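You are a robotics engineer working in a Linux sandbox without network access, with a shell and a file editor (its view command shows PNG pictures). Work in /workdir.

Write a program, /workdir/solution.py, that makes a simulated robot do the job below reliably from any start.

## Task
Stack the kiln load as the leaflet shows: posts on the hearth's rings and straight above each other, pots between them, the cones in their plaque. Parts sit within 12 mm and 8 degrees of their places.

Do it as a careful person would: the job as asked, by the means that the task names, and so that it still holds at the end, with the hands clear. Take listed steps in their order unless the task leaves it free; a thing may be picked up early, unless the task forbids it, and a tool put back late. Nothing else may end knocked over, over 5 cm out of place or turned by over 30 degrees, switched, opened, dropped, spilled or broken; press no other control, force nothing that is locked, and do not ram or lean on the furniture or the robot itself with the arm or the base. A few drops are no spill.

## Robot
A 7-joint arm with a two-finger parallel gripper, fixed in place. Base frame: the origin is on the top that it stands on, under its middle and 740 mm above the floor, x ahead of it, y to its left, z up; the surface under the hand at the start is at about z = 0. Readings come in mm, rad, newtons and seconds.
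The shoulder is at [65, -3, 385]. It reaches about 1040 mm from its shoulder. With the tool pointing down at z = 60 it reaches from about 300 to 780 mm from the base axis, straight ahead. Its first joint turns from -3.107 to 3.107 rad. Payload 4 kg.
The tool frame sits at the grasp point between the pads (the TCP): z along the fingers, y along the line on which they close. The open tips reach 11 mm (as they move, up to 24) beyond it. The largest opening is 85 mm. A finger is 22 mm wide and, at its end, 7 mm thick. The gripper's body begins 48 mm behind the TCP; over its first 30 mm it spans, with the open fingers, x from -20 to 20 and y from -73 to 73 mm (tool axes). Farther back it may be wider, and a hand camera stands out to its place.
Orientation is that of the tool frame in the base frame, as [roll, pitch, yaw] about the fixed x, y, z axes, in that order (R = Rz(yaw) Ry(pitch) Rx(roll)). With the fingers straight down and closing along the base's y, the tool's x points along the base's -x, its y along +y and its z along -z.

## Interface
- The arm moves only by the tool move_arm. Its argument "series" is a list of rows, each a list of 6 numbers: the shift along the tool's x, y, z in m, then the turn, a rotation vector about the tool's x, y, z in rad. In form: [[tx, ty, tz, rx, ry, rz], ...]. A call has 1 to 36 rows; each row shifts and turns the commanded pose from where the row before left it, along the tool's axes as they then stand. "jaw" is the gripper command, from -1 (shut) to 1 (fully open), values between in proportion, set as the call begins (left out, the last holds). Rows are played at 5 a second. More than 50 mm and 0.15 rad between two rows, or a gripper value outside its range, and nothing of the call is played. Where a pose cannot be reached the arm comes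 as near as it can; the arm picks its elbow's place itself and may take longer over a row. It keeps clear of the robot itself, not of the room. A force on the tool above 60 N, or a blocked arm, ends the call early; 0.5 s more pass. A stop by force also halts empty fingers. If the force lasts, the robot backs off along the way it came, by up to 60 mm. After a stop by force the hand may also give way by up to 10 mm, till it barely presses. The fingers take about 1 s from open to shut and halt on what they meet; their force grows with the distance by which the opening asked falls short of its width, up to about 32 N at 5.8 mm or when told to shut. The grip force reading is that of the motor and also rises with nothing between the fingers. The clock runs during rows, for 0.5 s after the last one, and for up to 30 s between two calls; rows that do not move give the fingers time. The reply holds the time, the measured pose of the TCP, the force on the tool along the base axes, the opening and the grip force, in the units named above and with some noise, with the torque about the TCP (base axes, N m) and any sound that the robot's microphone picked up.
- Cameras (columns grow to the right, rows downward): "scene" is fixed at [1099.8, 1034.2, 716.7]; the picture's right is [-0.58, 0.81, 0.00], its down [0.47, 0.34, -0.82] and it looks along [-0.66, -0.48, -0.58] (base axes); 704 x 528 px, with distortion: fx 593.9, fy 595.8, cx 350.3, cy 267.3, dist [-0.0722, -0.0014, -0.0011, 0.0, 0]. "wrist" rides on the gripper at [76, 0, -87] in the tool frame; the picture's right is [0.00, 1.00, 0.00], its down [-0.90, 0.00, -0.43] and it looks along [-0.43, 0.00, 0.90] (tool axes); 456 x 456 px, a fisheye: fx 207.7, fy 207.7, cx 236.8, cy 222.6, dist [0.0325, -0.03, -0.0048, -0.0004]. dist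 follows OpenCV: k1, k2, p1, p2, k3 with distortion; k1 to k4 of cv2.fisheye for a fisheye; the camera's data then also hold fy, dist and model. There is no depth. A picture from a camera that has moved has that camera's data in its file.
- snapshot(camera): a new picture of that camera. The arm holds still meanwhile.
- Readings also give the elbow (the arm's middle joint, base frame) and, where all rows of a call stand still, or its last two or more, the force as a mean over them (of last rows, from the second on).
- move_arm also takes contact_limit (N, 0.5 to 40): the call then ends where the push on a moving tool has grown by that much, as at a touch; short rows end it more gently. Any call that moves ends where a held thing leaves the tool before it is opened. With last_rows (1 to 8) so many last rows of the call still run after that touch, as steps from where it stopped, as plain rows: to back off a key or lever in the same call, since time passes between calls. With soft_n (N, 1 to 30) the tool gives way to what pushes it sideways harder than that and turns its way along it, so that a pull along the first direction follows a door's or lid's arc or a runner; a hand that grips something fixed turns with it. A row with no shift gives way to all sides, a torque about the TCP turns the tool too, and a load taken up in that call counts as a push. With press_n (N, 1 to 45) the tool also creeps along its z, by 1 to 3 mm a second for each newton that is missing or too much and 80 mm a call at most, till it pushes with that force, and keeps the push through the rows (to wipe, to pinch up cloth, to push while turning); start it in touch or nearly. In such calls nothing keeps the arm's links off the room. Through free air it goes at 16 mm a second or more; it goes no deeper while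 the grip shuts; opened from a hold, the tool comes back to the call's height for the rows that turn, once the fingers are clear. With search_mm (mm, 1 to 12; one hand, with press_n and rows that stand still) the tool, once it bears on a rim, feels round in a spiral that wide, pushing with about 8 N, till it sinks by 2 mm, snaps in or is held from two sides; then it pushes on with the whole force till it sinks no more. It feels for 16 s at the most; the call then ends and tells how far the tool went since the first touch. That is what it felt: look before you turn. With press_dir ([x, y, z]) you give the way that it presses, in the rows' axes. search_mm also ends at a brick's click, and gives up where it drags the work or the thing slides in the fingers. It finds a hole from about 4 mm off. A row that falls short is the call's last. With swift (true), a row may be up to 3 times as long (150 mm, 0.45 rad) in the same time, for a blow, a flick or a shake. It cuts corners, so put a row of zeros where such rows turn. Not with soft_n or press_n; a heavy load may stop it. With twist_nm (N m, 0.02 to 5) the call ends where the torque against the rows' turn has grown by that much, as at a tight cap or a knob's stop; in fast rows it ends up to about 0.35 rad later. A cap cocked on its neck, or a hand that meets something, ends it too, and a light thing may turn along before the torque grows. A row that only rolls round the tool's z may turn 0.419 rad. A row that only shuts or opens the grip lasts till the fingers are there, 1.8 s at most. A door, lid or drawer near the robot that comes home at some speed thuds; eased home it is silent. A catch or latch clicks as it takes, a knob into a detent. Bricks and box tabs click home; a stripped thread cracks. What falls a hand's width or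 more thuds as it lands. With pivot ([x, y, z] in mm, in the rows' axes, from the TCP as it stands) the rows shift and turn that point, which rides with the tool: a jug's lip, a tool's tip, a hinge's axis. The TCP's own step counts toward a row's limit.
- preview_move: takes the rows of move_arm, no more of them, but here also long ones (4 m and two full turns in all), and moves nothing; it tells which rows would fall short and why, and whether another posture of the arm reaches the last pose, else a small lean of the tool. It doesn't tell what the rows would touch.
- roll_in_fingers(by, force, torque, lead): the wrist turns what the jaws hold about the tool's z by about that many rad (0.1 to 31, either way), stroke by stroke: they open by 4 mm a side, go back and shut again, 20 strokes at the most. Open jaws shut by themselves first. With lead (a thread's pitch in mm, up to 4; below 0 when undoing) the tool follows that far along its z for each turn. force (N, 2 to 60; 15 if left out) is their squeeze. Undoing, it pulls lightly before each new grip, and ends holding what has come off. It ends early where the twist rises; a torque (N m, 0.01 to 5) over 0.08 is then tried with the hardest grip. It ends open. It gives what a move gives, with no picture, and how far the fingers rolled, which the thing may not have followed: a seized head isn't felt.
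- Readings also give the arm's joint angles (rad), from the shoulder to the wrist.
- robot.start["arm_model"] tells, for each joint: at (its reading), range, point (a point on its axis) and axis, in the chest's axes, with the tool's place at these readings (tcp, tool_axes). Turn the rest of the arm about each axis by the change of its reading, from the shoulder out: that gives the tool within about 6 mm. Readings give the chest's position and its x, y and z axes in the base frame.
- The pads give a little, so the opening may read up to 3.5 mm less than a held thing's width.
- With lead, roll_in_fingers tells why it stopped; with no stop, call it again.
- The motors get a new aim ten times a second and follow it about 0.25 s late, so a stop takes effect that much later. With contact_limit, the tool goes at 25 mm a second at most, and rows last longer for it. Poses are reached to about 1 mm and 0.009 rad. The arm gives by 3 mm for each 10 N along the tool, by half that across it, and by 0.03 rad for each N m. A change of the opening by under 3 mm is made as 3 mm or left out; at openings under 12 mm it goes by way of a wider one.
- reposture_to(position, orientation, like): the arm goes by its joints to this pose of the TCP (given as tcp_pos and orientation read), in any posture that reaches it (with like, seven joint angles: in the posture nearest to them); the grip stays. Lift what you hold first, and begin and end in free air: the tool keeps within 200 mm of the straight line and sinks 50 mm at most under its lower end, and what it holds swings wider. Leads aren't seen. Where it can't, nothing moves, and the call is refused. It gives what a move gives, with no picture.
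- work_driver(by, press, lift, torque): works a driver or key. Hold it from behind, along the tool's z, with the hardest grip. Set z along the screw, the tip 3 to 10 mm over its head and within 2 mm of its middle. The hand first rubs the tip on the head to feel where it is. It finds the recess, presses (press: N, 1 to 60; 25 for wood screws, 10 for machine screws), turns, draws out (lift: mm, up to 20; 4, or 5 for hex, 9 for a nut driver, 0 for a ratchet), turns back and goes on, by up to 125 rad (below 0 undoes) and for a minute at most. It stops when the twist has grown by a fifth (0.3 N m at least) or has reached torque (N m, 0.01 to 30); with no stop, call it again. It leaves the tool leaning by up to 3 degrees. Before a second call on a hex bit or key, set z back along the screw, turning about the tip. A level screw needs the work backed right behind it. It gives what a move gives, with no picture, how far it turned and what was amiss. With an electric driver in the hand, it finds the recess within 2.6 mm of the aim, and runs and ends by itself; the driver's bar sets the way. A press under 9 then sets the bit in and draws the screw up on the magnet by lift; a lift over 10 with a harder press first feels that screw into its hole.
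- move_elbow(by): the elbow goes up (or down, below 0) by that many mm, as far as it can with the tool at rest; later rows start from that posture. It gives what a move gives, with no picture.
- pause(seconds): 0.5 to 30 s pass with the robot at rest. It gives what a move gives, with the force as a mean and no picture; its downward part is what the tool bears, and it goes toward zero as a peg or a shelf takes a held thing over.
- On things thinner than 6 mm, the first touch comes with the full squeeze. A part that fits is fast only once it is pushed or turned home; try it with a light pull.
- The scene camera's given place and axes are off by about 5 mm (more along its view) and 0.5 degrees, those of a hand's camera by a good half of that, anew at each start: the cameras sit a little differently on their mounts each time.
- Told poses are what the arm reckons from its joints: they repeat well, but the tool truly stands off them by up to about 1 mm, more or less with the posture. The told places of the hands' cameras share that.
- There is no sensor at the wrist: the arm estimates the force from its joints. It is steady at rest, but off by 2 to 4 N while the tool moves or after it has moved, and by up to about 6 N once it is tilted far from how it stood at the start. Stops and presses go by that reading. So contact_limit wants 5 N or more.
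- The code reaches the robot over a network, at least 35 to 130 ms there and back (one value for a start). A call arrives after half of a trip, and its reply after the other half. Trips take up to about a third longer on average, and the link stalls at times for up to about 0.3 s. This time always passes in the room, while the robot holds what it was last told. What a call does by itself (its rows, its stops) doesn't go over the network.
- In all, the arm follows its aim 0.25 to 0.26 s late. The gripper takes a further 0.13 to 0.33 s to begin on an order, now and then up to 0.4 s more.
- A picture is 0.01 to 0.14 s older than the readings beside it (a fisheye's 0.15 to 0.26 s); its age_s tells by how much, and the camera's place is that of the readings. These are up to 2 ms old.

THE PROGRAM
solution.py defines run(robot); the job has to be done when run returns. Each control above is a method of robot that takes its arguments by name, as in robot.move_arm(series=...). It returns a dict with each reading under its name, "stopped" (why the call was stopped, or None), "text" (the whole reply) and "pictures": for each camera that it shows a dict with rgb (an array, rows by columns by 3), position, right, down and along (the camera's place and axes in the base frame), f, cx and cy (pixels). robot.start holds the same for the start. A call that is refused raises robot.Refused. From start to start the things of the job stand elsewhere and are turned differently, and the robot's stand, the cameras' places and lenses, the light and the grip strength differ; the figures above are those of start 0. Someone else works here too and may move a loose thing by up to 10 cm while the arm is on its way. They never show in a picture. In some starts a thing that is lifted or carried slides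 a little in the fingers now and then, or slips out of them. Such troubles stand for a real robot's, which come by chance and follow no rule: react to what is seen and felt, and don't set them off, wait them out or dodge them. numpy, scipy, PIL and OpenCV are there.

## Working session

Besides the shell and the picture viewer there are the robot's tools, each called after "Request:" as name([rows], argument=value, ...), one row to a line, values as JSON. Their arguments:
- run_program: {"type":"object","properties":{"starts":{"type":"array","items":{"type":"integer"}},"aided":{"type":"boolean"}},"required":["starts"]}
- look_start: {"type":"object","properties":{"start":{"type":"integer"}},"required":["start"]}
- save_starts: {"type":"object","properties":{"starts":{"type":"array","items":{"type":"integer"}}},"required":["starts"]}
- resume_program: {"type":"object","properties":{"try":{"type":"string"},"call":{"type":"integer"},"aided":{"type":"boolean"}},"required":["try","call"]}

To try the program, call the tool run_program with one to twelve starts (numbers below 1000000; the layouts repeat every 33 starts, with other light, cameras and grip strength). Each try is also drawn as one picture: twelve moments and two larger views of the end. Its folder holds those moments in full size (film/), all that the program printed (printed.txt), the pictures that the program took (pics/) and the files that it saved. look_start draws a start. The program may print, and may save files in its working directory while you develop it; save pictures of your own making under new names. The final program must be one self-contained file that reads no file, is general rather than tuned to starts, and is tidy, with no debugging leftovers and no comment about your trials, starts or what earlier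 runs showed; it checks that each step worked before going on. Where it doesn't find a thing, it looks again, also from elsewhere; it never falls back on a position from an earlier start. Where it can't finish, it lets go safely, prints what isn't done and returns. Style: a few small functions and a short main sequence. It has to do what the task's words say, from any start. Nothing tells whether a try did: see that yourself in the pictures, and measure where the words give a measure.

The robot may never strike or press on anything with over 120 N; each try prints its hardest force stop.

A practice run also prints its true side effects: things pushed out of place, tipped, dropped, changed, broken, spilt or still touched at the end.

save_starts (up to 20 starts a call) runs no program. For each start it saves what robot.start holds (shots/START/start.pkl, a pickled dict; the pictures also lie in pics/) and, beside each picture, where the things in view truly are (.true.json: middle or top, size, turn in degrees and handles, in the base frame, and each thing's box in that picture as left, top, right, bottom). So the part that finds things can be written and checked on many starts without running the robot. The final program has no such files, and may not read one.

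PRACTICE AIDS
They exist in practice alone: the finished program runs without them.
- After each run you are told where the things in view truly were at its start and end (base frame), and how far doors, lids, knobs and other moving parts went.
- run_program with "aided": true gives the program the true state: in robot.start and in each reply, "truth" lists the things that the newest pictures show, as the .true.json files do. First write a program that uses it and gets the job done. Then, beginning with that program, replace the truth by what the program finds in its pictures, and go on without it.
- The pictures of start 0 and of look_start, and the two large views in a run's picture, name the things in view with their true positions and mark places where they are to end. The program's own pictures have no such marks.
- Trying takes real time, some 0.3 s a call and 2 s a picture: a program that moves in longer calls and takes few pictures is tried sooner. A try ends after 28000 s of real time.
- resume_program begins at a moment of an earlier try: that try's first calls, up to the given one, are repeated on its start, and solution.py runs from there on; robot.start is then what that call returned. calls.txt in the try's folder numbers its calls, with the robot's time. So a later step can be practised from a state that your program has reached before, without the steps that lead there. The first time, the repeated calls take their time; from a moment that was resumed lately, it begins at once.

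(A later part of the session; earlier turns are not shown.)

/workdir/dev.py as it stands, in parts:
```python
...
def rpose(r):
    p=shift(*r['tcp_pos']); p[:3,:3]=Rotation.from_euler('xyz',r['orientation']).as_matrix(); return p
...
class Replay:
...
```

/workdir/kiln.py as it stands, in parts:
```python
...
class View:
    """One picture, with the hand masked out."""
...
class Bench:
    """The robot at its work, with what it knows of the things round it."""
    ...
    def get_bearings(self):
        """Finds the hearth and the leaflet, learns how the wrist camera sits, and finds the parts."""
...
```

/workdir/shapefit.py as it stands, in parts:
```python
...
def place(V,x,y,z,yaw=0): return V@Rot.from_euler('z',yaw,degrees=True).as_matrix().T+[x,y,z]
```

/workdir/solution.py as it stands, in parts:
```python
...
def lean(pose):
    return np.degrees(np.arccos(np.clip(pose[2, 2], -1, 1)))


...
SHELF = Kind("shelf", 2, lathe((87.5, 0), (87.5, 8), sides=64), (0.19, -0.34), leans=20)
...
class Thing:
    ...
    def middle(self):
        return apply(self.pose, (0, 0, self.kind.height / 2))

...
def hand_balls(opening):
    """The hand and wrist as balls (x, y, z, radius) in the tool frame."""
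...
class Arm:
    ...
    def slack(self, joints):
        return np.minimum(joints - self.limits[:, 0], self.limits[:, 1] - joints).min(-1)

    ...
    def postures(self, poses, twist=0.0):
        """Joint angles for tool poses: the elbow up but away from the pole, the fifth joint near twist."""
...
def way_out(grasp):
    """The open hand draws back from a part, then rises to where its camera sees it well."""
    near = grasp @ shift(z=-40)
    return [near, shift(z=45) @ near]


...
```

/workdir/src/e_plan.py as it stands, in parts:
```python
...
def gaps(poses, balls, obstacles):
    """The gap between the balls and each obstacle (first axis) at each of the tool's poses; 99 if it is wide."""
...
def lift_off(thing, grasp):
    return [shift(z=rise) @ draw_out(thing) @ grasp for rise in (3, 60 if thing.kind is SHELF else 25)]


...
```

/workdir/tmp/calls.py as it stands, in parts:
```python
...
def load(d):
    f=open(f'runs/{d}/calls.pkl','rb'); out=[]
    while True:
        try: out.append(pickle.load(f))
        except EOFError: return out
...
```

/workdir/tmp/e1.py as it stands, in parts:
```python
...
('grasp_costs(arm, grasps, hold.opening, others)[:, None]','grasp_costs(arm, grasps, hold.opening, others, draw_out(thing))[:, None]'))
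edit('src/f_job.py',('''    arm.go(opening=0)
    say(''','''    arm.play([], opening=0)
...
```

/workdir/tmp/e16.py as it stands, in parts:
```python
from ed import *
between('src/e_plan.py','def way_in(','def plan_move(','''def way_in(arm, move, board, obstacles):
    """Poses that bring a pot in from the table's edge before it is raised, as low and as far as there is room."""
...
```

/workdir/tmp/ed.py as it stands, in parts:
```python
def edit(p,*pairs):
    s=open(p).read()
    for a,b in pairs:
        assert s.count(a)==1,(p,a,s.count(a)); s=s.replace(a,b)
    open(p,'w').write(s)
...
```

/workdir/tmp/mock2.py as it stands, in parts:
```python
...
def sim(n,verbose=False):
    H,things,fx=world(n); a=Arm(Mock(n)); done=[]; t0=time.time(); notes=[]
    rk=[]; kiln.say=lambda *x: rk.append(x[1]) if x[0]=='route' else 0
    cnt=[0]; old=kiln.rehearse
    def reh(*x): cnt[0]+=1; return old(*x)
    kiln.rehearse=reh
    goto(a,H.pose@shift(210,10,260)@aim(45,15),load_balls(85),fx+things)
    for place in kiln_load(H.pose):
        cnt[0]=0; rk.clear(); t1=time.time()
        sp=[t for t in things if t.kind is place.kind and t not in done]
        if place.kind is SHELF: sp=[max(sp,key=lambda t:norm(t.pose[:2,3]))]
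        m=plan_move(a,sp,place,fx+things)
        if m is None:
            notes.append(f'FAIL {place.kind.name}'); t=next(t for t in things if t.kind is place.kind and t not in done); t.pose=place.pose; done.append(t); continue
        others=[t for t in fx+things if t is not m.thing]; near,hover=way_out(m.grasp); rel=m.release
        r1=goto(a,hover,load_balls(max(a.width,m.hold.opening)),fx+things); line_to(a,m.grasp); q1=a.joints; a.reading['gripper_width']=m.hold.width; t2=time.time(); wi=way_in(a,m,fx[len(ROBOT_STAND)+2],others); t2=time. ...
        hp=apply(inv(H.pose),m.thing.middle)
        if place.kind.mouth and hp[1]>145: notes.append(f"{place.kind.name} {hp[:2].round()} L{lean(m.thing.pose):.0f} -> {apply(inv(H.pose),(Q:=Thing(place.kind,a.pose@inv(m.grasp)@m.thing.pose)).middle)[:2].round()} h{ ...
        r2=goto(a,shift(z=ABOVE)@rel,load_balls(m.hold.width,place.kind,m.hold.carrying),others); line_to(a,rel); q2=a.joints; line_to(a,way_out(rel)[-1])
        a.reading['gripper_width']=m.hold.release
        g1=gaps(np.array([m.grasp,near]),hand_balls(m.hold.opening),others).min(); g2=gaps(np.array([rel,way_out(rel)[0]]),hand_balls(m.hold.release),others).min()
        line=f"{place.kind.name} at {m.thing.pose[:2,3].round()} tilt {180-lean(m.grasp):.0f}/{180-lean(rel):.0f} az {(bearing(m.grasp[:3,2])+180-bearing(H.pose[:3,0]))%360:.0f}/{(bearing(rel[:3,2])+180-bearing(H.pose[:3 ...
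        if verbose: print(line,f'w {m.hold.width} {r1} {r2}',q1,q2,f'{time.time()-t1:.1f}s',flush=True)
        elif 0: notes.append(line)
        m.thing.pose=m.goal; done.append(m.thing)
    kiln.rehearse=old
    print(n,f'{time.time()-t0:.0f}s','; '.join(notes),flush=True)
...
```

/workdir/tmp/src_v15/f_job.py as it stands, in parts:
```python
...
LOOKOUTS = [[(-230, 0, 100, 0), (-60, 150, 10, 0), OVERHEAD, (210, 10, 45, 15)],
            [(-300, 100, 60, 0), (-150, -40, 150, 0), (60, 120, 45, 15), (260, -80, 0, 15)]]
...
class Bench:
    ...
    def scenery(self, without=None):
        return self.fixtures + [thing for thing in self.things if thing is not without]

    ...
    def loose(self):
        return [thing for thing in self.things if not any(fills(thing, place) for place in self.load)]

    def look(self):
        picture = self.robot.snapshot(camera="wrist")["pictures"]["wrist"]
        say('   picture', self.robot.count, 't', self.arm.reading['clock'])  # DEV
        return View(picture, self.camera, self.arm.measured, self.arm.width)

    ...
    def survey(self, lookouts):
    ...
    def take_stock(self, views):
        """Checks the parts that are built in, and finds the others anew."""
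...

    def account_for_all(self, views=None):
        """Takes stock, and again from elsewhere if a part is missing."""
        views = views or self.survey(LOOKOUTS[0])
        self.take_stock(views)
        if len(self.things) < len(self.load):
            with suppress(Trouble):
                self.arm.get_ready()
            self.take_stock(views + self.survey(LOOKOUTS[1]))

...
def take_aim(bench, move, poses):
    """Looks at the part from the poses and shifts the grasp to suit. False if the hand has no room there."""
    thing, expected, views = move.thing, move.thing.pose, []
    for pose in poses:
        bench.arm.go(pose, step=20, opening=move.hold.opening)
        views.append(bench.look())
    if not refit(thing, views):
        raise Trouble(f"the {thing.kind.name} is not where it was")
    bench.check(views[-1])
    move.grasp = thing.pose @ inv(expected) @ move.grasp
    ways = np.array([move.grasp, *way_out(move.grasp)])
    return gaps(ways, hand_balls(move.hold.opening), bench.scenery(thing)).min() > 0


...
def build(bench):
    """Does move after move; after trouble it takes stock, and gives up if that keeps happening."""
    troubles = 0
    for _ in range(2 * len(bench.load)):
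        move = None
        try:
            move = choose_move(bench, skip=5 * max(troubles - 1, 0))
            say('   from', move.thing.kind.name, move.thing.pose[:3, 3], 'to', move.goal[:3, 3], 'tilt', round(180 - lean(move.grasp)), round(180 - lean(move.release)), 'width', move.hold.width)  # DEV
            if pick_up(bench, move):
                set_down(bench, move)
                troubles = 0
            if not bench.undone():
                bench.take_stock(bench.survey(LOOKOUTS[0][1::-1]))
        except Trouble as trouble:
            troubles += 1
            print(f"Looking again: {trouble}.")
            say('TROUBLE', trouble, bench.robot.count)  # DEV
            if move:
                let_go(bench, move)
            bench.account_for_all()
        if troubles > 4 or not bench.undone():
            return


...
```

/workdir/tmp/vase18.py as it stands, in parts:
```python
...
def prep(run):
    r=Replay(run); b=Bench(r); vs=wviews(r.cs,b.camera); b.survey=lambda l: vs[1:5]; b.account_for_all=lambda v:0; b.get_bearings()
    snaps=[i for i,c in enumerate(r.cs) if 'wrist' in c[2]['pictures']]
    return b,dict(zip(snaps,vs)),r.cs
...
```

```bash
cd /workdir && export OMP_NUM_THREADS=1 PYTHONPATH=$PYTHONPATH:/workdir && python - <<'EOF'
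from ed import *
edit('src/f_job.py',
('''    def account_for_all(self, views=None):
        """Takes stock, and again from elsewhere if a part is missing."""
        views = views or self.survey(LOOKOUTS[0])
''','''    def account_for_all(self, views):
        """Takes stock, and again from elsewhere if a part is missing."""
'''),
('''            bench.account_for_all()
''','''            close_up = [bench.look()] if move and troubles > 1 else []
            bench.account_for_all(close_up + bench.survey(LOOKOUTS[0]))
'''),
('''False if the hand has no room there."""''','''False if it is then out of reach or room."""'''),
('''    return gaps(ways, hand_balls(move.hold.opening), bench.scenery(thing)).min() > 0
''','''    return (bench.arm.slack(bench.arm.postures(ways)).min() > 0.05
            and gaps(ways, hand_balls(move.hold.opening), bench.scenery(thing)).min() > 0)
'''))
edit('src/e_plan.py',('(3, 60 if thing.kind is SHELF else 25)','(3, 84 if thing.kind is SHELF else 25)'))
EOF
./build.sh && cp tmp/final_v15.py solution.py
cat > tmp/close.py <<'EOF'
import sys; sys.path.insert(0,'tmp')
from vase18 import *
for run in sys.argv[1:]:
    b,V,cs=prep(run); ks=sorted(V); before=list(b.things); t0=time.time()
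    b.take_stock([V[ks[5]]]+[V[k] for k in ks[1:5]])
    err=max(min(norm(t.middle-o.middle)+100*(t.kind is not o.kind)+abs(lean(t.pose)-lean(o.pose))/3 for o in b.things) for t in before)
    print(run,len(before),len(b.things),'worst',round(err,1),f'{time.time()-t0:.0f}s',flush=True)
    if run=='046_start18':
        b.things=[Thing(p.kind,p.pose) for p in b.load[:14]]
        for views in ((371,375,379,383),(387,371,375,379,383)):
            b.take_stock([V[k] for k in views]); print('   ',len(b.things),[(t.kind.name,t.middle.round().tolist(),round(lean(t.pose))) for t in b.loose()])
EOF
(python tmp/close.py 046_start0 046_start3 046_start5 046_start7 046_start13 046_start14 > tmp/m_a.txt 2>&1 &); python tmp/close.py 046_start18 046_start20 046_start24 046_start29 046_start2101 046_start2106; sleep 5; cat tmp/m_a.txt
```

```text
046_start18 20 20 worst 1.2 16s
    20 [('vase', [649.0, 430.0, 34.0], 102), ('vase', [804.0, 472.0, 43.0], 0), ('yellow cone', [65.0, 540.0, 42.0], 0), ('orange cone', [175.0, 540.0, 42.0], 0), ('purple cone', [120.0, 540.0, 42.0], 0), ('plaque', [286.0, 566.0, 20.0], 0)]
    20 [('vase', [649.0, 430.0, 34.0], 102), ('vase', [804.0, 472.0, 43.0], 0), ('yellow cone', [65.0, 540.0, 42.0], 0), ('orange cone', [175.0, 540.0, 42.0], 0), ('purple cone', [120.0, 540.0, 42.0], 0), ('plaque', [286.0, 566.0, 20.0], 0)]
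046_start20 20 20 worst 0.8 22s
046_start24 20 20 worst 2.0 24s
Still running in the background as job /tmp/bash_jobs.1000/bd3cfed7ea2a (pid 17985).
```

```bash
cd /workdir; cat /tmp/bash_jobs.1000/bd3cfed7ea2a/stdout tmp/m_a.txt; free -m | head -2; kill -- -$(cat /tmp/bash_jobs.1000/bd3cfed7ea2a/pid); pkill -f tmp/close.py; grep -n -A28 '^def find_parts' src/c_see.py | grep -n say
```

```text
046_start18 20 20 worst 1.2 16s
    20 [('vase', [649.0, 430.0, 34.0], 102), ('vase', [804.0, 472.0, 43.0], 0), ('yellow cone', [65.0, 540.0, 42.0], 0), ('orange cone', [175.0, 540.0, 42.0], 0), ('purple cone', [120.0, 540.0, 42.0], 0), ('plaque', [286.0, 566.0, 20.0], 0)]
    20 [('vase', [649.0, 430.0, 34.0], 102), ('vase', [804.0, 472.0, 43.0], 0), ('yellow cone', [65.0, 540.0, 42.0], 0), ('orange cone', [175.0, 540.0, 42.0], 0), ('purple cone', [120.0, 540.0, 42.0], 0), ('plaque', [286.0, 566.0, 20.0], 0)]
046_start20 20 20 worst 0.8 22s
046_start24 20 20 worst 2.0 24s
046_start0 20 20 worst 0.7 17s
               total        used        free      shared  buff/cache   available
Mem:            3984        3330         624          13         256         654
25:271-                say('      guess', kind.name, fit.__name__, thing.middle, round(lean(thing.pose)), round(quality(thing, masked), 2)) if merit[thing] > 0.3 else 0  # DEV
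```

```bash
cd /workdir && export OMP_NUM_THREADS=1 PYTHONPATH=$PYTHONPATH:/workdir && pkill -f tmp/close.py; cat > tmp/light.py <<'EOF'
import sys
from dev import *
import kiln
kiln.say=lambda *a:0
def prep(run):
    r=Replay(run); b=Bench(r); cs=r.cs
    snaps=[i for i,c in enumerate(cs) if 'wrist' in c[2]['pictures']]
    def V(i):
        rd=next(cs[j][2] for j in range(i,-1,-1) if 'tcp_pos' in cs[j][2]); p=cs[i][2]['pictures']['wrist']
        v=View(p,b.camera,rpose(rd),rd['gripper_width']); v.rgb=p['rgb']; return v
    b.survey=lambda l: [V(i) for i in snaps[1:5]]; b.account_for_all=lambda v:0; b.get_bearings()
    return b,V,snaps,cs
EOF
cat > tmp/c18.py <<'EOF'
import sys; sys.path.insert(0,'tmp')
from light import *
b,V,snaps,cs=prep('046_start18')
kiln.say=lambda *a: print(*a) if 'vase' in a else 0
for views in ((371,375,379,383),(387,371,375,379,383)):
    b.things=[Thing(p.kind,p.pose) for p in b.load[:14]]; print(views)
    b.take_stock([V(k) for k in views])
EOF
timeout 200 python tmp/c18.py
```

```text
(371, 375, 379, 383)Traceback (most recent call last):
  File "/workdir/tmp/c18.py", line 7, in <module>
    b.take_stock([V(k) for k in views])
    ~~~~~~~~~~~~^^^^^^^^^^^^^^^^^^^^^^^
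  File "/workdir/kiln.py", line 1040, in take_stock
    if thing not in loose and refit(thing, self.showing(thing, views), CLEAR_FIT)]
                              ~~~~~^^^^^^^^^^^^^^^^^^^^^^^^^^^^^^^^^^^^^^^^^^^^^^
  File "/workdir/kiln.py", line 911, in refit
    say('   refit', thing.kind.name, (seen.pose - thing.pose)[:3, 3], round(np.degrees(norm(rotvec(inv(thing.pose) @ seen.pose))), 1), np.array(match(seen, views)), seen.pose[:3, 3])  # DEV
    ~~~^^^^^^^^^^^^^^^^^^^^^^^^^^^^^^^^^^^^^^^^^^^^^^^^^^^^^^^^^^^^^^^^^^^^^^^^^^^^^^^^^^^^^^^^^^^^^^^^^^^^^^^^^^^^^^^^^^^^^^^^^^^^^^^^^^^^^^^^^^^^^^^^^^^^^^^^^^^^^^^^^^^^^^^^^^^^^^^
  File "/workdir/tmp/c18.py", line 4, in <lambda>
    kiln.say=lambda *a: print(*a) if 'vase' in a else 0
                                     ^^^^^^^^^^^
ValueError: The truth value of an array with more than one element is ambiguous. Use a.any() or a.all()
```

```bash
cd /workdir && export OMP_NUM_THREADS=1 PYTHONPATH=$PYTHONPATH:/workdir && sed -i "s/if 'vase' in a else/if a[1]=='vase' else/" tmp/c18.py && timeout 200 python tmp/c18.py
```

```text
(371, 375, 379, 383)
      guess vase standing [637.36 424.26  43.  ] 0 0.45
      guess vase standing [821.4  472.94  43.  ] 0 0.57
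      guess vase standing [803.51 472.05  43.  ] 0 0.71
      guess vase lying [648.74 430.26  34.23] 102 0.89
      guess vase lying [652.26 414.12  36.19] 91 0.44
      guess vase lying [815.24 473.57  33.71] 97 0.67
      guess vase lying [311.96 562.19  27.99] 104 0.53
      guess vase lying [263.22 563.07  28.11] 75 0.5
      guess vase lying [634.46 423.74  33.68] 86 0.47
      guess vase lying [801.79 471.53  34.4 ] 94 0.58
      guess vase lying [820.36 471.07  32.9 ] 90 0.61
      guess vase lying [771.28 388.88  73.56] 93 0.68
      guess vase lying [782.46 388.99  72.11] 86 0.58
   found vase [648.74 430.26  34.23] 102 0.67
   found vase [803.51 472.05  43.  ] 0 0.71
(387, 371, 375, 379, 383)
      guess vase standing [637.36 424.26  43.  ] 0 0.45
      guess vase standing [824.69 471.31  43.  ] 0 0.4
      guess vase standing [803.87 471.75  43.  ] 0 0.73
      guess vase lying [648.74 430.26  34.23] 102 0.89
   found vase [648.74 430.26  34.23] 102 0.67
   found vase [803.87 471.75  43.  ] 0 0.73
```

```bash
cd /workdir && export OMP_NUM_THREADS=1 PYTHONPATH=$PYTHONPATH:/workdir && python - <<'EOF'
from ed import *
edit('src/f_job.py',
('''    def account_for_all(self, views):
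        """Takes stock, and again from elsewhere if a part is missing."""
''','''    def account_for_all(self, views=None):
        """Takes stock, and again from elsewhere if a part is missing."""
        views = views or self.survey(LOOKOUTS[0])
'''),
('''            close_up = [bench.look()] if move and troubles > 1 else []
            bench.account_for_all(close_up + bench.survey(LOOKOUTS[0]))
''','''            bench.account_for_all()
'''))
edit('tmp/mock2.py',('''        elif 0: notes.append(line)''','''        elif (sl:=a.slack(a.postures(np.array([m.grasp,*way_out(m.grasp)]))).min())<0.2: notes.append(f'SLACK {place.kind.name} {sl:.2f}')'''))
EOF
./build.sh && cp tmp/final_v15.py solution.py
(timeout 500 python tmp/mock2.py 0 2 3 4 5 6 7 8 9 10 11 12 13 14 15 16 17 > tmp/m_a.txt 2>&1 &) ; timeout 500 python tmp/mock2.py 18 19 20 21 22 23 24 25 26 27 28 29 30 31 32 34 > tmp/m_b.txt 2>&1; sleep 30; cat tmp/m_a.txt tmp/m_b.txt | wc -l; cat tmp/m_a.txt tmp/m_b.txt | grep -oE '^[0-9]+ |FAIL [a-z ]+|SLACK [a-z ]+[0-9.]+|Error.*' | tr '\n' ' '
./build.sh final && cp solution.py tmp/final_v16.py && rm -rf tmp/src_v16 && cp -r src tmp/src_v16; echo; diff tmp/final_v15.py solution.py; awk 'length>120' solution.py | wc -l; grep -nE 'DEV|say\(|DROP\b|truth|open\(' solution.py; md5sum solution.py
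```

```text
33
0  2  3  SLACK yellow cone 0.18 SLACK purple cone 0.18 4  5  SLACK dish 0.18 6  7  8  9  10  11  12  13  SLACK yellow cone 0.18 14  SLACK yellow cone 0.19 15  16  17  18  19  20  21  22  23  24  25  26  27  SLACK yellow cone 0.17 28  29  30  31  SLACK yellow cone 0.18 32  34  
814c814
<     return [shift(z=rise) @ draw_out(thing) @ grasp for rise in (3, 60 if thing.kind is SHELF else 25)]
---
>     return [shift(z=rise) @ draw_out(thing) @ grasp for rise in (3, 84 if thing.kind is SHELF else 25)]
838,839c838,839
<     thing, excess = move.thing, apply(inv(board.pose), move.thing.middle)[1] - 75
<     if excess < 20 or not thing.kind.mouth:
---
>     thing, (along, outward, _) = move.thing, apply(inv(board.pose), move.thing.middle)
>     if outward < 95 or not thing.kind.mouth:
842c842,843
<     for rise, share, aside in product((15, 28, 43), (1, 0.7, 0.45), (0, 0.7, -0.7, 1.5, -1.5)):
---
>     asides = sorted(range(-120, 121, 40), key=lambda aside: abs(along + aside))
>     for rise, inward, aside in product((15, 28, 43), (200, 150, 100, 70, 45), asides):
844c845
<         step = board.pose[:3, :3] @ (aside, -1, 0) * share * excess
---
>         step = board.pose[:3, :3] @ (aside, -inward, 0)
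849c850,851
<         if (board.under(thing.middle + step, -5) and slack.min() > 0.1 and gaps(poses, balls, obstacles).min() > 4.5
---
>         room = gaps(poses, balls, [obstacle for obstacle in obstacles if obstacle is not board])
>         if (board.under(thing.middle + step, -5) and slack.min() > 0.1 and (room >= room[:, :1].clip(max=8)).all()
1108c1110
<     """Looks at the part from the poses and shifts the grasp to suit. False if the hand has no room there."""
---
>     """Looks at the part from the poses and shifts the grasp to suit. False if it is then out of reach or room."""
1118c1120,1121
<     return gaps(ways, hand_balls(move.hold.opening), bench.scenery(thing)).min() > 0
---
>     return (bench.arm.slack(bench.arm.postures(ways)).min() > 0.05
>             and gaps(ways, hand_balls(move.hold.opening), bench.scenery(thing)).min() > 0)
0
f0b85b48898cd7f565e0b27190fad182  solution.py
```

Request:
run_program(starts=[2117,2118,2119,2120,2121,2122,2123,2124,2125,2126,2127,2128])

```text
start 2117: the program ran to its end; ended at 779 s after 415 calls; force stops 0; side effects: none; picture: runs/047_start2117/film.png
truly, at the start (base frame, mm): tall kiln post middle [598.0, 325.0, 42.0], turned -180.0 degrees; sake cup middle [663.0, 302.0, 35.0], turned -114.0 degrees; tall kiln post middle [598.0, 400.0, 42.0], turned -180.0 degrees; sake cup middle [663.0, 407.0, 35.0], turned 180.0 degrees; tall kiln post middle [598.0, 475.0, 42.0], turned -180.0 degrees; sake cup middle [663.0, 489.0, 35.0], turned 180.0 degrees; round kiln shelf middle [800.0, 380.0, 56.0], turned -180.0 degrees; short kiln post middle [302.0, 325.0, 32.0], turned 180.0 degrees; sauce dish middle [167.0, 273.0, 20.0], turned -8.0 degrees; short kiln post middle [302.0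, 400.0, 32.0], turned 180.0 degrees; sauce dish middle [237.0, 407.0, 26.0], turned -180.0 degrees; short kiln post middle [302.0, 475.0, 32.0], turned 180.0 degrees; sauce dish middle [237.0, 489.0, 26.0], turned -180.0 degrees; round kiln shelf middle [100.0, 380.0, 56.0], turned -180.0 degrees; bud vase middle [681.0, 595.0, 43.0], turned 82.0 degrees; bud vase middle [531.0, 593.0, 43.0], turned -49.0 degrees
truly, at the end (base frame, mm): tall kiln post middle [508.0, 434.0, 78.0], turned -165.0 degrees; sake cup middle [405.0, 375.0, 71.0], turned 120.0 degrees; tall kiln post middle [392.0, 434.0, 78.0], turned -180.0 degrees; round kiln shelf middle [449.0, 400.0, 112.0], turned -163.0 degrees; short kiln post middle [394.0, 435.0, 136.0], turned 164.0 degrees; sauce dish middle [406.0, 376.0, 130.0], turned 165.0 degrees; round kiln shelf middle [450.0, 403.0, 160.0], turned 20.0 degrees; bud vase middle [405.0, 376.0, 195.0], turned 142.0 degrees; bud vase middle [495.0, 374.0, 195.0], turned -64.0 degrees; cone plaque middle [450.0, 445.0, 172.0], turned 0.0 degrees; yellow witness cone middle [486.0, 450.0, 204.0], turned 180.0 degrees; orange witness cone middle [450.0, 449.0, 204.0], turned -180.0 degrees; purple witness cone middle [412.0, 445.0, 204.0], turned -60.0 degrees; kiln hearth middle [450.0, 400.0, 30.0], turned -180.0 degrees; kiln ware board middle [450.0, 450.0, 26.0], turned -180.0 degrees; kiln leaflet middle [494.0, 121.0, 133.0], turned -174.0 degrees
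The kiln load is stacked.

start 2118: the program ran to its end; ended at 832 s after 442 calls; force stops 0; side effects: none; picture: runs/047_start2118/film.png
truly, at the start (base frame, mm): tall kiln post middle [598.0, 325.0, 42.0], turned -180.0 degrees; sake cup middle [663.0, 325.0, 35.0], turned 180.0 degrees; tall kiln post middle [598.0, 400.0, 42.0], turned -180.0 degrees; sake cup middle [663.0, 407.0, 35.0], turned -180.0 degrees; tall kiln post middle [598.0, 475.0, 42.0], turned -180.0 degrees; sake cup middle [663.0, 489.0, 35.0], turned -180.0 degrees; round kiln shelf middle [800.0, 380.0, 56.0], turned -180.0 degrees; short kiln post middle [302.0, 325.0, 32.0], turned 180.0 degrees; sauce dish middle [237.0, 325.0, 26.0], turned -180.0 degrees; short kiln post middle [302.0, 400.0, 32.0], turned 180.0 degrees; sauce dish middle [237.0, 407.0, 26.0], turned -180.0 degrees; short kiln post middle [302.0, 475.0, 32.0], turned -180.0 degrees; sauce dish middle [474.0, 593.0, 26.0], turned 145.0 degrees; round kiln shelf middle [100.0, 380.0, 56.0], turned -180.0 degrees; bud vase middle [651.0, 567.0, 43.0], turned -166.0 degrees; bud vase middle [823.0, 599.0, 43.0], turned 9.0 degrees
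truly, at the end (base frame, mm): sake cup middle [405.0, 375.0, 71.0], turned 120.0 degrees; tall kiln post middle [393.0, 434.0, 78.0], turned -180.0 degrees; round kiln shelf middle [448.0, 401.0, 112.0], turned -163.0 degrees; short kiln post middle [393.0, 436.0, 136.0], turned 150.0 degrees; sauce dish middle [405.0, 375.0, 130.0], turned 130.0 degrees; round kiln shelf middle [451.0, 400.0, 160.0], turned 20.0 degrees; bud vase middle [495.0, 372.0, 195.0], turned -167.0 degrees; bud vase middle [406.0, 375.0, 195.0], turned 95.0 degrees; cone plaque middle [451.0, 444.0, 172.0], turned 180.0 degrees; yellow witness cone middle [488.0, 447.0, 204.0], turned 180.0 degrees; orange witness cone middle [452.0, 447.0, 204.0], turned -180.0 degrees; purple witness cone middle [419.0, 443.0, 204.0], turned 59.0 degrees; kiln hearth middle [450.0, 400.0, 30.0], turned -180.0 degrees; kiln ware board middle [450.0, 450.0, 26.0], turned -180.0 degrees; kiln leaflet middle [493.0, 116.0, 133.0], turned -169.0 degrees
Looking again: stopped in row 6: the held thing left the tool; the commanded pose is now the measured one.
The kiln load is stacked.

start 2119: the program ran to its end; ended at 757 s after 405 calls; force stops 0; side effects: none; picture: runs/047_start2119/film.png
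truly, at the start (base frame, mm): tall kiln post middle [598.0, 325.0, 42.0], turned -180.0 degrees; sake cup middle [663.0, 325.0, 35.0], turned 180.0 degrees; tall kiln post middle [607.0, 395.0, 42.0], turned -150.0 degrees; sake cup middle [663.0, 407.0, 35.0], turned -180.0 degrees; tall kiln post middle [598.0, 475.0, 42.0], turned -180.0 degrees; sake cup middle [663.0, 489.0, 35.0], turned -180.0 degrees; round kiln shelf middle [800.0, 380.0, 56.0], turned -180.0 degrees; short kiln post middle [307.0, 316.0, 32.0], turned 133.0 degrees; sauce dish middle [216.0, 330.0, 26.0], turned 53.0 degrees; short kiln post middle [302.0, 400.0, 32.0], turned 180.0 degrees; sauce dish middle [237.0, 407.0, 26.0], turned -180.0 degrees; short kiln post middle [302.0, 475.0, 32.0], turned -180.0 degrees; sauce dish middle [237.0, 489.0, 26.0], turned -180.0 degrees; round kiln shelf middle [100.0, 380.0, 56.0], turned -180.0 degrees; bud vase middle [572.0, 587.0, 43.0], turned -34.0 degrees; bud vase middle [655.0, 591.0, 43.0], turned -163.0 degrees
truly, at the end (base frame, mm): sake cup middle [405.0, 375.0, 71.0], turned 120.0 degrees; tall kiln post middle [393.0, 434.0, 78.0], turned 180.0 degrees; round kiln shelf middle [449.0, 400.0, 112.0], turned -163.0 degrees; short kiln post middle [393.0, 436.0, 136.0], turned 117.0 degrees; sauce dish middle [405.0, 375.0, 130.0], turned 165.0 degrees; round kiln shelf middle [451.0, 402.0, 160.0], turned 20.0 degrees; bud vase middle [495.0, 374.0, 195.0], turned -50.0 degrees; bud vase middle [406.0, 376.0, 195.0], turned -117.0 degrees; cone plaque middle [450.0, 445.0, 172.0], turned 180.0 degrees; yellow witness cone middle [486.0, 449.0, 204.0], turned 180.0 degrees; orange witness cone middle [450.0, 449.0, 204.0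], turned 179.0 degrees; purple witness cone middle [414.0, 449.0, 204.0], turned -180.0 degrees; kiln hearth middle [450.0, 400.0, 30.0], turned -180.0 degrees; kiln ware board middle [450.0, 450.0, 26.0], turned -180.0 degrees; kiln leaflet middle [491.0, 113.0, 133.0], turned -178.0 degrees
The kiln load is stacked.

start 2120: the program ran to its end; ended at 754 s after 410 calls; force stops 0; side effects: none; picture: runs/047_start2120/film.png
truly, at the start (base frame, mm): tall kiln post middle [598.0, 325.0, 42.0], turned -180.0 degrees; sake cup middle [663.0, 325.0, 35.0], turned 180.0 degrees; tall kiln post middle [598.0, 400.0, 42.0], turned -180.0 degrees; sake cup middle [663.0, 407.0, 35.0], turned -180.0 degrees; tall kiln post middle [598.0, 475.0, 42.0], turned -180.0 degrees; sake cup middle [663.0, 489.0, 35.0], turned -180.0 degrees; round kiln shelf middle [800.0, 380.0, 56.0], turned -180.0 degrees; short kiln post middle [302.0, 325.0, 32.0], turned 180.0 degrees; sauce dish middle [237.0, 325.0, 26.0], turned -180.0 degrees; short kiln post middle [302.0, 400.0, 32.0], turned 180.0 degrees; sauce dish middle [238.0, 469.0, 26.0], turned -68.0 degrees; short kiln post middle [302.0, 475.0, 32.0], turned -180.0 degrees; sauce dish middle [402.0, 581.0, 26.0], turned 22.0 degrees; round kiln shelf middle [100.0, 380.0, 56.0], turned -180.0 degrees; bud vase middle [685.0, 562.0, 43.0], turned -81.0 degrees; bud vase middle [563.0, 575.0, 43.0], turned -9.0 degrees
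truly, at the end (base frame, mm): sake cup middle [405.0, 373.0, 71.0], turned 120.0 degrees; tall kiln post middle [392.0, 434.0, 78.0], turned -180.0 degrees; round kiln shelf middle [450.0, 400.0, 112.0], turned -163.0 degrees; short kiln post middle [393.0, 434.0, 136.0], turned 150.0 degrees; sauce dish middle [406.0, 373.0, 130.0], turned 7.0 degrees; round kiln shelf middle [451.0, 398.0, 160.0], turned 23.0 degrees; bud vase middle [405.0, 374.0, 195.0], turned -36.0 degrees; bud vase middle [495.0, 374.0, 195.0], turned -24.0 degrees; cone plaque middle [452.0, 443.0, 172.0], turned -180.0 degrees; yellow witness cone middle [489.0, 445.0, 204.0], turned 180.0 degrees; orange witness cone middle [453.0, 445.0, 204.0], turned 180.0 degrees; purple witness cone middle [416.0, 445.0, 204.0], turned 180.0 degrees; kiln hearth middle [450.0, 400.0, 30.0], turned -180.0 degrees; kiln ware board middle [450.0, 450.0, 26.0], turned -180.0 degrees; kiln leaflet middle [450.0, 134.0, 133.0], turned 176.0 degrees
The kiln load is stacked.

start 2121: the program ran to its end; ended at 753 s after 403 calls; force stops 0; side effects: none; picture: runs/047_start2121/film.png
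truly, at the start (base frame, mm): tall kiln post middle [598.0, 325.0, 42.0], turned -180.0 degrees; sake cup middle [663.0, 325.0, 35.0], turned 180.0 degrees; tall kiln post middle [598.0, 400.0, 42.0], turned -180.0 degrees; sake cup middle [663.0, 407.0, 35.0], turned -180.0 degrees; tall kiln post middle [598.0, 475.0, 42.0], turned -180.0 degrees; sake cup middle [663.0, 489.0, 35.0], turned -180.0 degrees; round kiln shelf middle [800.0, 380.0, 56.0], turned -180.0 degrees; short kiln post middle [302.0, 325.0, 32.0], turned 180.0 degrees; sauce dish middle [193.0, 287.0, 26.0], turned -83.0 degrees; short kiln post middle [302.0, 400.0, 32.0], turned 180.0 degrees; sauce dish middle [390.0, 596.0, 26.0], turned 107.0 degrees; short kiln post middle [302.0, 475.0, 32.0], turned -180.0 degrees; sauce dish middle [237.0, 489.0, 26.0], turned -180.0 degrees; round kiln shelf middle [100.0, 380.0, 56.0], turned -180.0 degrees; bud vase middle [505.0, 571.0, 43.0], turned -13.0 degrees; bud vase middle [645.0, 611.0, 43.0], turned 38.0 degrees
truly, at the end (base frame, mm): tall kiln post middle [508.0, 434.0, 78.0], turned -165.0 degrees; sake cup middle [405.0, 375.0, 71.0], turned 120.0 degrees; tall kiln post middle [393.0, 433.0, 78.0], turned -179.0 degrees; round kiln shelf middle [447.0, 401.0, 112.0], turned -163.0 degrees; short kiln post middle [393.0, 435.0, 136.0], turned 165.0 degrees; sauce dish middle [405.0, 374.0, 130.0], turned 93.0 degrees; round kiln shelf middle [451.0, 399.0, 160.0], turned 24.0 degrees; bud vase middle [495.0, 373.0, 195.0], turned -28.0 degrees; bud vase middle [406.0, 375.0, 195.0], turned 83.0 degrees; cone plaque middle [449.0, 443.0, 172.0], turned 180.0 degrees; yellow witness cone middle [483.0, 443.0, 204.0], turned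 -60.0 degrees; orange witness cone middle [449.0, 447.0, 204.0], turned -180.0 degrees; purple witness cone middle [414.0, 447.0, 204.0], turned 180.0 degrees; kiln hearth middle [450.0, 400.0, 30.0], turned -180.0 degrees; kiln ware board middle [450.0, 450.0, 26.0], turned -180.0 degrees; kiln leaflet middle [446.0, 111.0, 133.0], turned 176.0 degrees
The kiln load is stacked.

start 2122: the program ran to its end; ended at 816 s after 432 calls; force stops 0; side effects: none; picture: runs/047_start2122/film.png
truly, at the start (base frame, mm): tall kiln post middle [598.0, 325.0, 42.0], turned -180.0 degrees; sake cup middle [663.0, 325.0, 35.0], turned 180.0 degrees; tall kiln post middle [598.0, 400.0, 42.0], turned -180.0 degrees; sake cup middle [663.0, 407.0, 35.0], turned -180.0 degrees; tall kiln post middle [598.0, 475.0, 42.0], turned -180.0 degrees; sake cup middle [663.0, 489.0, 35.0], turned -180.0 degrees; round kiln shelf middle [800.0, 380.0, 56.0], turned -180.0 degrees; short kiln post middle [302.0, 325.0, 32.0], turned 180.0 degrees; sauce dish middle [237.0, 325.0, 26.0], turned -180.0 degrees; short kiln post middle [290.0, 409.0, 32.0], turned -1.0 degrees; sauce dish middle [237.0, 407.0, 26.0], turned -180.0 degrees; short kiln post middle [302.0, 475.0, 32.0], turned -180.0 degrees; sauce dish middle [431.0, 589.0, 26.0], turned -112.0 degrees; round kiln shelf middle [100.0, 380.0, 56.0], turned -180.0 degrees; bud vase middle [549.0, 579.0, 43.0], turned -54.0 degrees; bud vase middle [694.0, 559.0, 43.0], turned -4.0 degrees
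truly, at the end (base frame, mm): sake cup middle [450.0, 454.0, 71.0], turned -170.0 degrees; tall kiln post middle [508.0, 434.0, 78.0], turned -165.0 degrees; sake cup middle [405.0, 376.0, 71.0], turned 120.0 degrees; tall kiln post middle [392.0, 434.0, 78.0], turned -177.0 degrees; sake cup middle [495.0, 375.0, 71.0], turned 180.0 degrees; round kiln shelf middle [450.0, 400.0, 112.0], turned 104.0 degrees; short kiln post middle [394.0, 435.0, 136.0], turned 150.0 degrees; sauce dish middle [497.0, 373.0, 130.0], turned -120.0 degrees; short kiln post middle [509.0, 435.0, 136.0], turned -18.0 degrees; sauce dish middle [452.0, 454.0, 130.0], turned 165.0 degrees; sauce dish middle [406.0, 375.0, 130.0], turned -132.0 degrees; round kiln shelf middle [452.0, 402.0, 160.0], turned 21.0 degrees; bud vase middle [495.0, 374.0, 195.0], turned -69.0 degrees; bud vase middle [406.0, 374.0, 195.0], turned 42.0 degrees; cone plaque middle [450.0, 446.0, 172.0], turned -180.0 degrees; yellow witness cone middle [487.0, 446.0, 204.0], turned 60.0 degrees
The kiln load is stacked.

start 2123: the program ran to its end; ended at 766 s after 408 calls; force stops 0; side effects: none; picture: runs/047_start2123/film.png
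truly, at the start (base frame, mm): tall kiln post middle [598.0, 325.0, 42.0], turned -180.0 degrees; sake cup middle [664.0, 295.0, 35.0], turned 171.0 degrees; tall kiln post middle [598.0, 400.0, 42.0], turned -180.0 degrees; sake cup middle [663.0, 407.0, 35.0], turned -180.0 degrees; tall kiln post middle [598.0, 475.0, 42.0], turned -180.0 degrees; sake cup middle [663.0, 489.0, 35.0], turned -180.0 degrees; round kiln shelf middle [800.0, 380.0, 56.0], turned -180.0 degrees; short kiln post middle [302.0, 325.0, 32.0], turned 180.0 degrees; sauce dish middle [223.0, 305.0, 26.0], turned -84.0 degrees; short kiln post middle [302.0, 400.0, 32.0], turned 180.0 degrees; sauce dish middle [237.0, 407.0, 26.0], turned -180.0 degrees; short kiln post middle [302.0, 475.0, 32.0], turned 180.0 degrees; sauce dish middle [189.0, 610.0, 26.0], turned -7.0 degrees; round kiln shelf middle [100.0, 380.0, 56.0], turned -180.0 degrees; bud vase middle [693.0, 595.0, 43.0], turned 88.0 degrees; bud vase middle [818.0, 525.0, 43.0], turned -55.0 degrees
truly, at the end (base frame, mm): tall kiln post middle [508.0, 435.0, 78.0], turned -180.0 degrees; sake cup middle [405.0, 375.0, 71.0], turned 120.0 degrees; tall kiln post middle [392.0, 434.0, 78.0], turned -180.0 degrees; round kiln shelf middle [449.0, 401.0, 112.0], turned -162.0 degrees; short kiln post middle [393.0, 435.0, 136.0], turned 163.0 degrees; sauce dish middle [404.0, 377.0, 130.0], turned -37.0 degrees; round kiln shelf middle [451.0, 402.0, 160.0], turned 21.0 degrees; bud vase middle [495.0, 376.0, 195.0], turned 129.0 degrees; bud vase middle [406.0, 375.0, 195.0], turned 21.0 degrees; cone plaque middle [450.0, 445.0, 172.0], turned 0.0 degrees; yellow witness cone middle [486.0, 450.0, 204.0], turned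 -180.0 degrees; orange witness cone middle [451.0, 450.0, 204.0], turned -180.0 degrees; purple witness cone middle [414.0, 450.0, 204.0], turned -180.0 degrees; kiln hearth middle [450.0, 400.0, 30.0], turned -180.0 degrees; kiln ware board middle [450.0, 450.0, 26.0], turned -180.0 degrees; kiln leaflet middle [438.0, 108.0, 133.0], turned 173.0 degrees
The kiln load is stacked.

start 2124: the program ran to its end; ended at 758 s after 408 calls; force stops 0; side effects: none; picture: runs/047_start2124/film.png
truly, at the start (base frame, mm): tall kiln post middle [598.0, 325.0, 42.0], turned -180.0 degrees; sake cup middle [665.0, 306.0, 35.0], turned 127.0 degrees; tall kiln post middle [598.0, 400.0, 42.0], turned -180.0 degrees; sake cup middle [656.0, 389.0, 35.0], turned 67.0 degrees; tall kiln post middle [606.0, 483.0, 42.0], turned 143.0 degrees; sake cup middle [663.0, 489.0, 35.0], turned -180.0 degrees; round kiln shelf middle [800.0, 380.0, 56.0], turned -180.0 degrees; short kiln post middle [302.0, 325.0, 32.0], turned 180.0 degrees; sauce dish middle [237.0, 325.0, 26.0], turned -180.0 degrees; short kiln post middle [302.0, 400.0, 32.0], turned 180.0 degrees; sauce dish middle [184.0, 604.0, 26.0], turned -160.0 degrees; short kiln post middle [287.0, 490.0, 32.0], turned -130.0 degrees; sauce dish middle [389.0, 585.0, 26.0], turned -36.0 degrees; round kiln shelf middle [100.0, 380.0, 56.0], turned -180.0 degrees; bud vase middle [627.0, 569.0, 43.0], turned -66.0 degrees; bud vase middle [835.0, 602.0, 43.0], turned 2.0 degrees
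truly, at the end (base frame, mm): sake cup middle [451.0, 453.0, 71.0], turned 142.0 degrees; tall kiln post middle [508.0, 434.0, 78.0], turned -165.0 degrees; sake cup middle [405.0, 372.0, 71.0], turned 8.0 degrees; tall kiln post middle [392.0, 434.0, 78.0], turned 158.0 degrees; sake cup middle [495.0, 374.0, 71.0], turned -180.0 degrees; round kiln shelf middle [449.0, 400.0, 112.0], turned -163.0 degrees; short kiln post middle [392.0, 434.0, 136.0], turned 150.0 degrees; short kiln post middle [508.0, 433.0, 136.0], turned 165.0 degrees; sauce dish middle [404.0, 374.0, 130.0], turned 170.0 degrees; sauce dish middle [450.0, 453.0, 130.0], turned -22.0 degrees; round kiln shelf middle [450.0, 398.0, 160.0], turned 24.0 degrees; bud vase middle [495.0, 373.0, 195.0], turned -81.0 degrees; bud vase middle [403.0, 376.0, 195.0], turned 76.0 degrees; cone plaque middle [450.0, 443.0, 172.0], turned -180.0 degrees; yellow witness cone middle [486.0, 446.0, 204.0], turned 180.0 degrees; orange witness cone middle [450.0, 446.0, 204.0], turned 179.0 degrees
The kiln load is stacked.

start 2125: the program ran to its end; ended at 776 s after 413 calls; force stops 0; side effects: none; picture: runs/047_start2125/film.png
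truly, at the start (base frame, mm): tall kiln post middle [548.0, 325.0, 42.0], turned -180.0 degrees; sake cup middle [613.0, 325.0, 35.0], turned 180.0 degrees; tall kiln post middle [536.0, 391.0, 42.0], turned -62.0 degrees; sake cup middle [621.0, 411.0, 35.0], turned -102.0 degrees; tall kiln post middle [548.0, 475.0, 42.0], turned -180.0 degrees; sake cup middle [616.0, 518.0, 35.0], turned -87.0 degrees; round kiln shelf middle [750.0, 380.0, 56.0], turned -180.0 degrees; short kiln post middle [242.0, 344.0, 32.0], turned 97.0 degrees; sauce dish middle [170.0, 318.0, 26.0], turned 42.0 degrees; short kiln post middle [252.0, 400.0, 32.0], turned 180.0 degrees; sauce dish middle [187.0, 407.0, 26.0], turned -180.0 degrees; short kiln post middle [252.0, 475.0, 32.0], turned 180.0 degrees; sauce dish middle [187.0, 489.0, 26.0], turned -180.0 degrees; round kiln shelf middle [50.0, 380.0, 56.0], turned -180.0 degrees; bud vase middle [606.0, 583.0, 43.0], turned 164.0 degrees; bud vase middle [756.0, 609.0, 43.0], turned -95.0 degrees
truly, at the end (base frame, mm): sake cup middle [354.0, 374.0, 71.0], turned -165.0 degrees; tall kiln post middle [343.0, 434.0, 78.0], turned -49.0 degrees; sake cup middle [399.0, 453.0, 71.0], turned -90.0 degrees; round kiln shelf middle [404.0, 400.0, 112.0], turned -163.0 degrees; short kiln post middle [342.0, 435.0, 136.0], turned 81.0 degrees; sauce dish middle [354.0, 374.0, 130.0], turned 150.0 degrees; round kiln shelf middle [402.0, 402.0, 160.0], turned 20.0 degrees; bud vase middle [444.0, 373.0, 195.0], turned 179.0 degrees; bud vase middle [353.0, 376.0, 195.0], turned -3.0 degrees; cone plaque middle [399.0, 443.0, 172.0], turned 180.0 degrees; yellow witness cone middle [435.0, 448.0, 204.0], turned 180.0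 degrees; orange witness cone middle [401.0, 446.0, 204.0], turned 178.0 degrees; purple witness cone middle [365.0, 446.0, 204.0], turned 179.0 degrees; kiln hearth middle [400.0, 400.0, 30.0], turned -180.0 degrees; kiln ware board middle [400.0, 450.0, 26.0], turned -180.0 degrees; kiln leaflet middle [458.0, 112.0, 133.0], turned -165.0 degrees
The kiln load is stacked.

start 2126: the program ran to its end; ended at 870 s after 448 calls; force stops 0; side effects: none; picture: runs/047_start2126/film.png
truly, at the start (base frame, mm): tall kiln post middle [539.0, 319.0, 42.0], turned 6.0 degrees; sake cup middle [609.0, 305.0, 35.0], turned 89.0 degrees; tall kiln post middle [548.0, 400.0, 42.0], turned -180.0 degrees; sake cup middle [613.0, 407.0, 35.0], turned 180.0 degrees; tall kiln post middle [548.0, 475.0, 42.0], turned -180.0 degrees; sake cup middle [613.0, 489.0, 35.0], turned -180.0 degrees; round kiln shelf middle [750.0, 380.0, 56.0], turned -180.0 degrees; short kiln post middle [252.0, 325.0, 32.0], turned 180.0 degrees; sauce dish middle [142.0, 273.0, 20.0], turned -81.0 degrees; short kiln post middle [252.0, 400.0, 32.0], turned 180.0 degrees; sauce dish middle [187.0, 407.0, 26.0], turned -180.0 degrees; short kiln post middle [242.0, 468.0, 32.0], turned 102.0 degrees; sauce dish middle [187.0, 489.0, 26.0], turned -180.0 degrees; round kiln shelf middle [50.0, 380.0, 56.0], turned -180.0 degrees; bud vase middle [634.0, 568.0, 43.0], turned -65.0 degrees; bud vase middle [748.0, 560.0, 43.0], turned 159.0 degrees
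truly, at the end (base frame, mm): sake cup middle [354.0, 374.0, 71.0], turned 104.0 degrees; tall kiln post middle [342.0, 433.0, 78.0], turned -165.0 degrees; round kiln shelf middle [399.0, 400.0, 112.0], turned 89.0 degrees; short kiln post middle [343.0, 434.0, 136.0], turned 150.0 degrees; sauce dish middle [353.0, 374.0, 130.0], turned 150.0 degrees; round kiln shelf middle [400.0, 401.0, 160.0], turned 17.0 degrees; bud vase middle [444.0, 373.0, 195.0], turned -65.0 degrees; bud vase middle [354.0, 375.0, 195.0], turned -112.0 degrees; cone plaque middle [400.0, 444.0, 172.0], turned 180.0 degrees; yellow witness cone middle [436.0, 447.0, 204.0], turned 180.0 degrees; orange witness cone middle [400.0, 447.0, 204.0], turned -180.0 degrees; purple witness cone middle [364.0, 447.0, 204.0], turned 180.0 degrees; kiln hearth middle [400.0, 400.0, 30.0], turned -180.0 degrees; kiln ware board middle [400.0, 450.0, 26.0], turned 180.0 degrees; kiln leaflet middle [448.0, 113.0, 133.0], turned -174.0 degrees
Looking again: the vase is not where it was.
The kiln load is stacked.

start 2127: the program ran to its end; ended at 763 s after 412 calls; force stops 0; side effects: none; picture: runs/047_start2127/film.png
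truly, at the start (base frame, mm): tall kiln post middle [582.0, -264.0, 42.0], turned 135.0 degrees; sake cup middle [618.0, -309.0, 35.0], turned 17.0 degrees; tall kiln post middle [635.0, -210.0, 42.0], turned 135.0 degrees; sake cup middle [686.0, -251.0, 35.0], turned 135.0 degrees; tall kiln post middle [702.0, -144.0, 42.0], turned -96.0 degrees; sake cup middle [744.0, -193.0, 35.0], turned 135.0 degrees; round kiln shelf middle [764.0, -367.0, 56.0], turned 135.0 degrees; short kiln post middle [373.0, -54.0, 32.0], turned 135.0 degrees; sauce dish middle [374.0, 43.0, 26.0], turned 12.0 degrees; short kiln post middle [426.0, -1.0, 32.0], turned 135.0 degrees; sauce dish middle [389.0, 306.0, 26.0], turned 135.0 degrees; short kiln post middle [479.0, 52.0, 32.0], turned 135.0 degrees; sauce dish middle [443.0, 108.0, 26.0], turned 135.0 degrees; round kiln shelf middle [269.0, 127.0, 56.0], turned 135.0 degrees; bud vase middle [810.0, -121.0, 43.0], turned 37.0 degrees; bud vase middle [897.0, -232.0, 43.0], turned 42.0 degrees
truly, at the end (base frame, mm): tall kiln post middle [515.0, -41.0, 78.0], turned 150.0 degrees; sake cup middle [480.0, -92.0, 71.0], turned 135.0 degrees; tall kiln post middle [596.0, -123.0, 78.0], turned -97.0 degrees; round kiln shelf middle [530.0, -104.0, 112.0], turned 155.0 degrees; short kiln post middle [513.0, -42.0, 136.0], turned 120.0 degrees; sauce dish middle [480.0, -92.0, 130.0], turned 105.0 degrees; round kiln shelf middle [529.0, -104.0, 160.0], turned -31.0 degrees; bud vase middle [544.0, -156.0, 195.0], turned 23.0 degrees; bud vase middle [479.0, -94.0, 195.0], turned -33.0 degrees; cone plaque middle [562.0, -77.0, 172.0], turned 135.0 degrees; yellow witness cone middle [590.0, -101.0, 204.0], turned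 135.0 degrees; orange witness cone middle [559.0, -77.0, 204.0], turned -106.0 degrees; purple witness cone middle [539.0, -50.0, 204.0], turned 136.0 degrees; kiln hearth middle [530.0, -106.0, 30.0], turned 135.0 degrees; kiln ware board middle [566.0, -70.0, 26.0], turned 135.0 degrees; kiln leaflet middle [361.0, -285.0, 133.0], turned 134.0 degrees
The kiln load is stacked.

start 2128: the program ran to its end; ended at 771 s after 405 calls; force stops 0; side effects: none; picture: runs/047_start2128/film.png
truly, at the start (base frame, mm): tall kiln post middle [594.0, 342.0, 42.0], turned -134.0 degrees; sake cup middle [663.0, 325.0, 35.0], turned 180.0 degrees; tall kiln post middle [598.0, 400.0, 42.0], turned 180.0 degrees; sake cup middle [663.0, 407.0, 35.0], turned 180.0 degrees; tall kiln post middle [598.0, 475.0, 42.0], turned 180.0 degrees; sake cup middle [663.0, 489.0, 35.0], turned 180.0 degrees; round kiln shelf middle [800.0, 380.0, 56.0], turned 180.0 degrees; short kiln post middle [302.0, 325.0, 32.0], turned 180.0 degrees; sauce dish middle [181.0, 274.0, 21.0], turned -174.0 degrees; short kiln post middle [302.0, 400.0, 32.0], turned 180.0 degrees; sauce dish middle [234.0, 493.0, 26.0], turned -1.0 degrees; short kiln post middle [289.0, 494.0, 32.0], turned 33.0 degrees; sauce dish middle [121.0, 609.0, 26.0], turned 2.0 degrees; round kiln shelf middle [100.0, 380.0, 56.0], turned 180.0 degrees; bud vase middle [665.0, 583.0, 43.0], turned -120.0 degrees; bud vase middle [532.0, 584.0, 43.0], turned 12.0 degrees
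truly, at the end (base frame, mm): tall kiln post middle [508.0, 434.0, 78.0], turned -180.0 degrees; sake cup middle [404.0, 374.0, 71.0], turned 120.0 degrees; tall kiln post middle [393.0, 434.0, 78.0], turned -165.0 degrees; round kiln shelf middle [448.0, 401.0, 112.0], turned -163.0 degrees; short kiln post middle [393.0, 435.0, 136.0], turned 165.0 degrees; sauce dish middle [405.0, 374.0, 130.0], turned -28.0 degrees; round kiln shelf middle [450.0, 400.0, 160.0], turned 24.0 degrees; bud vase middle [406.0, 374.0, 195.0], turned -76.0 degrees; bud vase middle [495.0, 374.0, 195.0], turned -2.0 degrees; cone plaque middle [450.0, 444.0, 172.0], turned -180.0 degrees; yellow witness cone middle [485.0, 448.0, 204.0], turned -180.0 degrees; orange witness cone middle [450.0, 448.0, 204.0], turned 180.0 degrees; purple witness cone middle [414.0, 448.0, 204.0], turned -180.0 degrees; kiln hearth middle [450.0, 400.0, 30.0], turned -180.0 degrees; kiln ware board middle [450.0, 450.0, 26.0], turned 180.0 degrees; kiln leaflet middle [495.0, 157.0, 133.0], turned -177.0 degrees
The kiln load is stacked.
```

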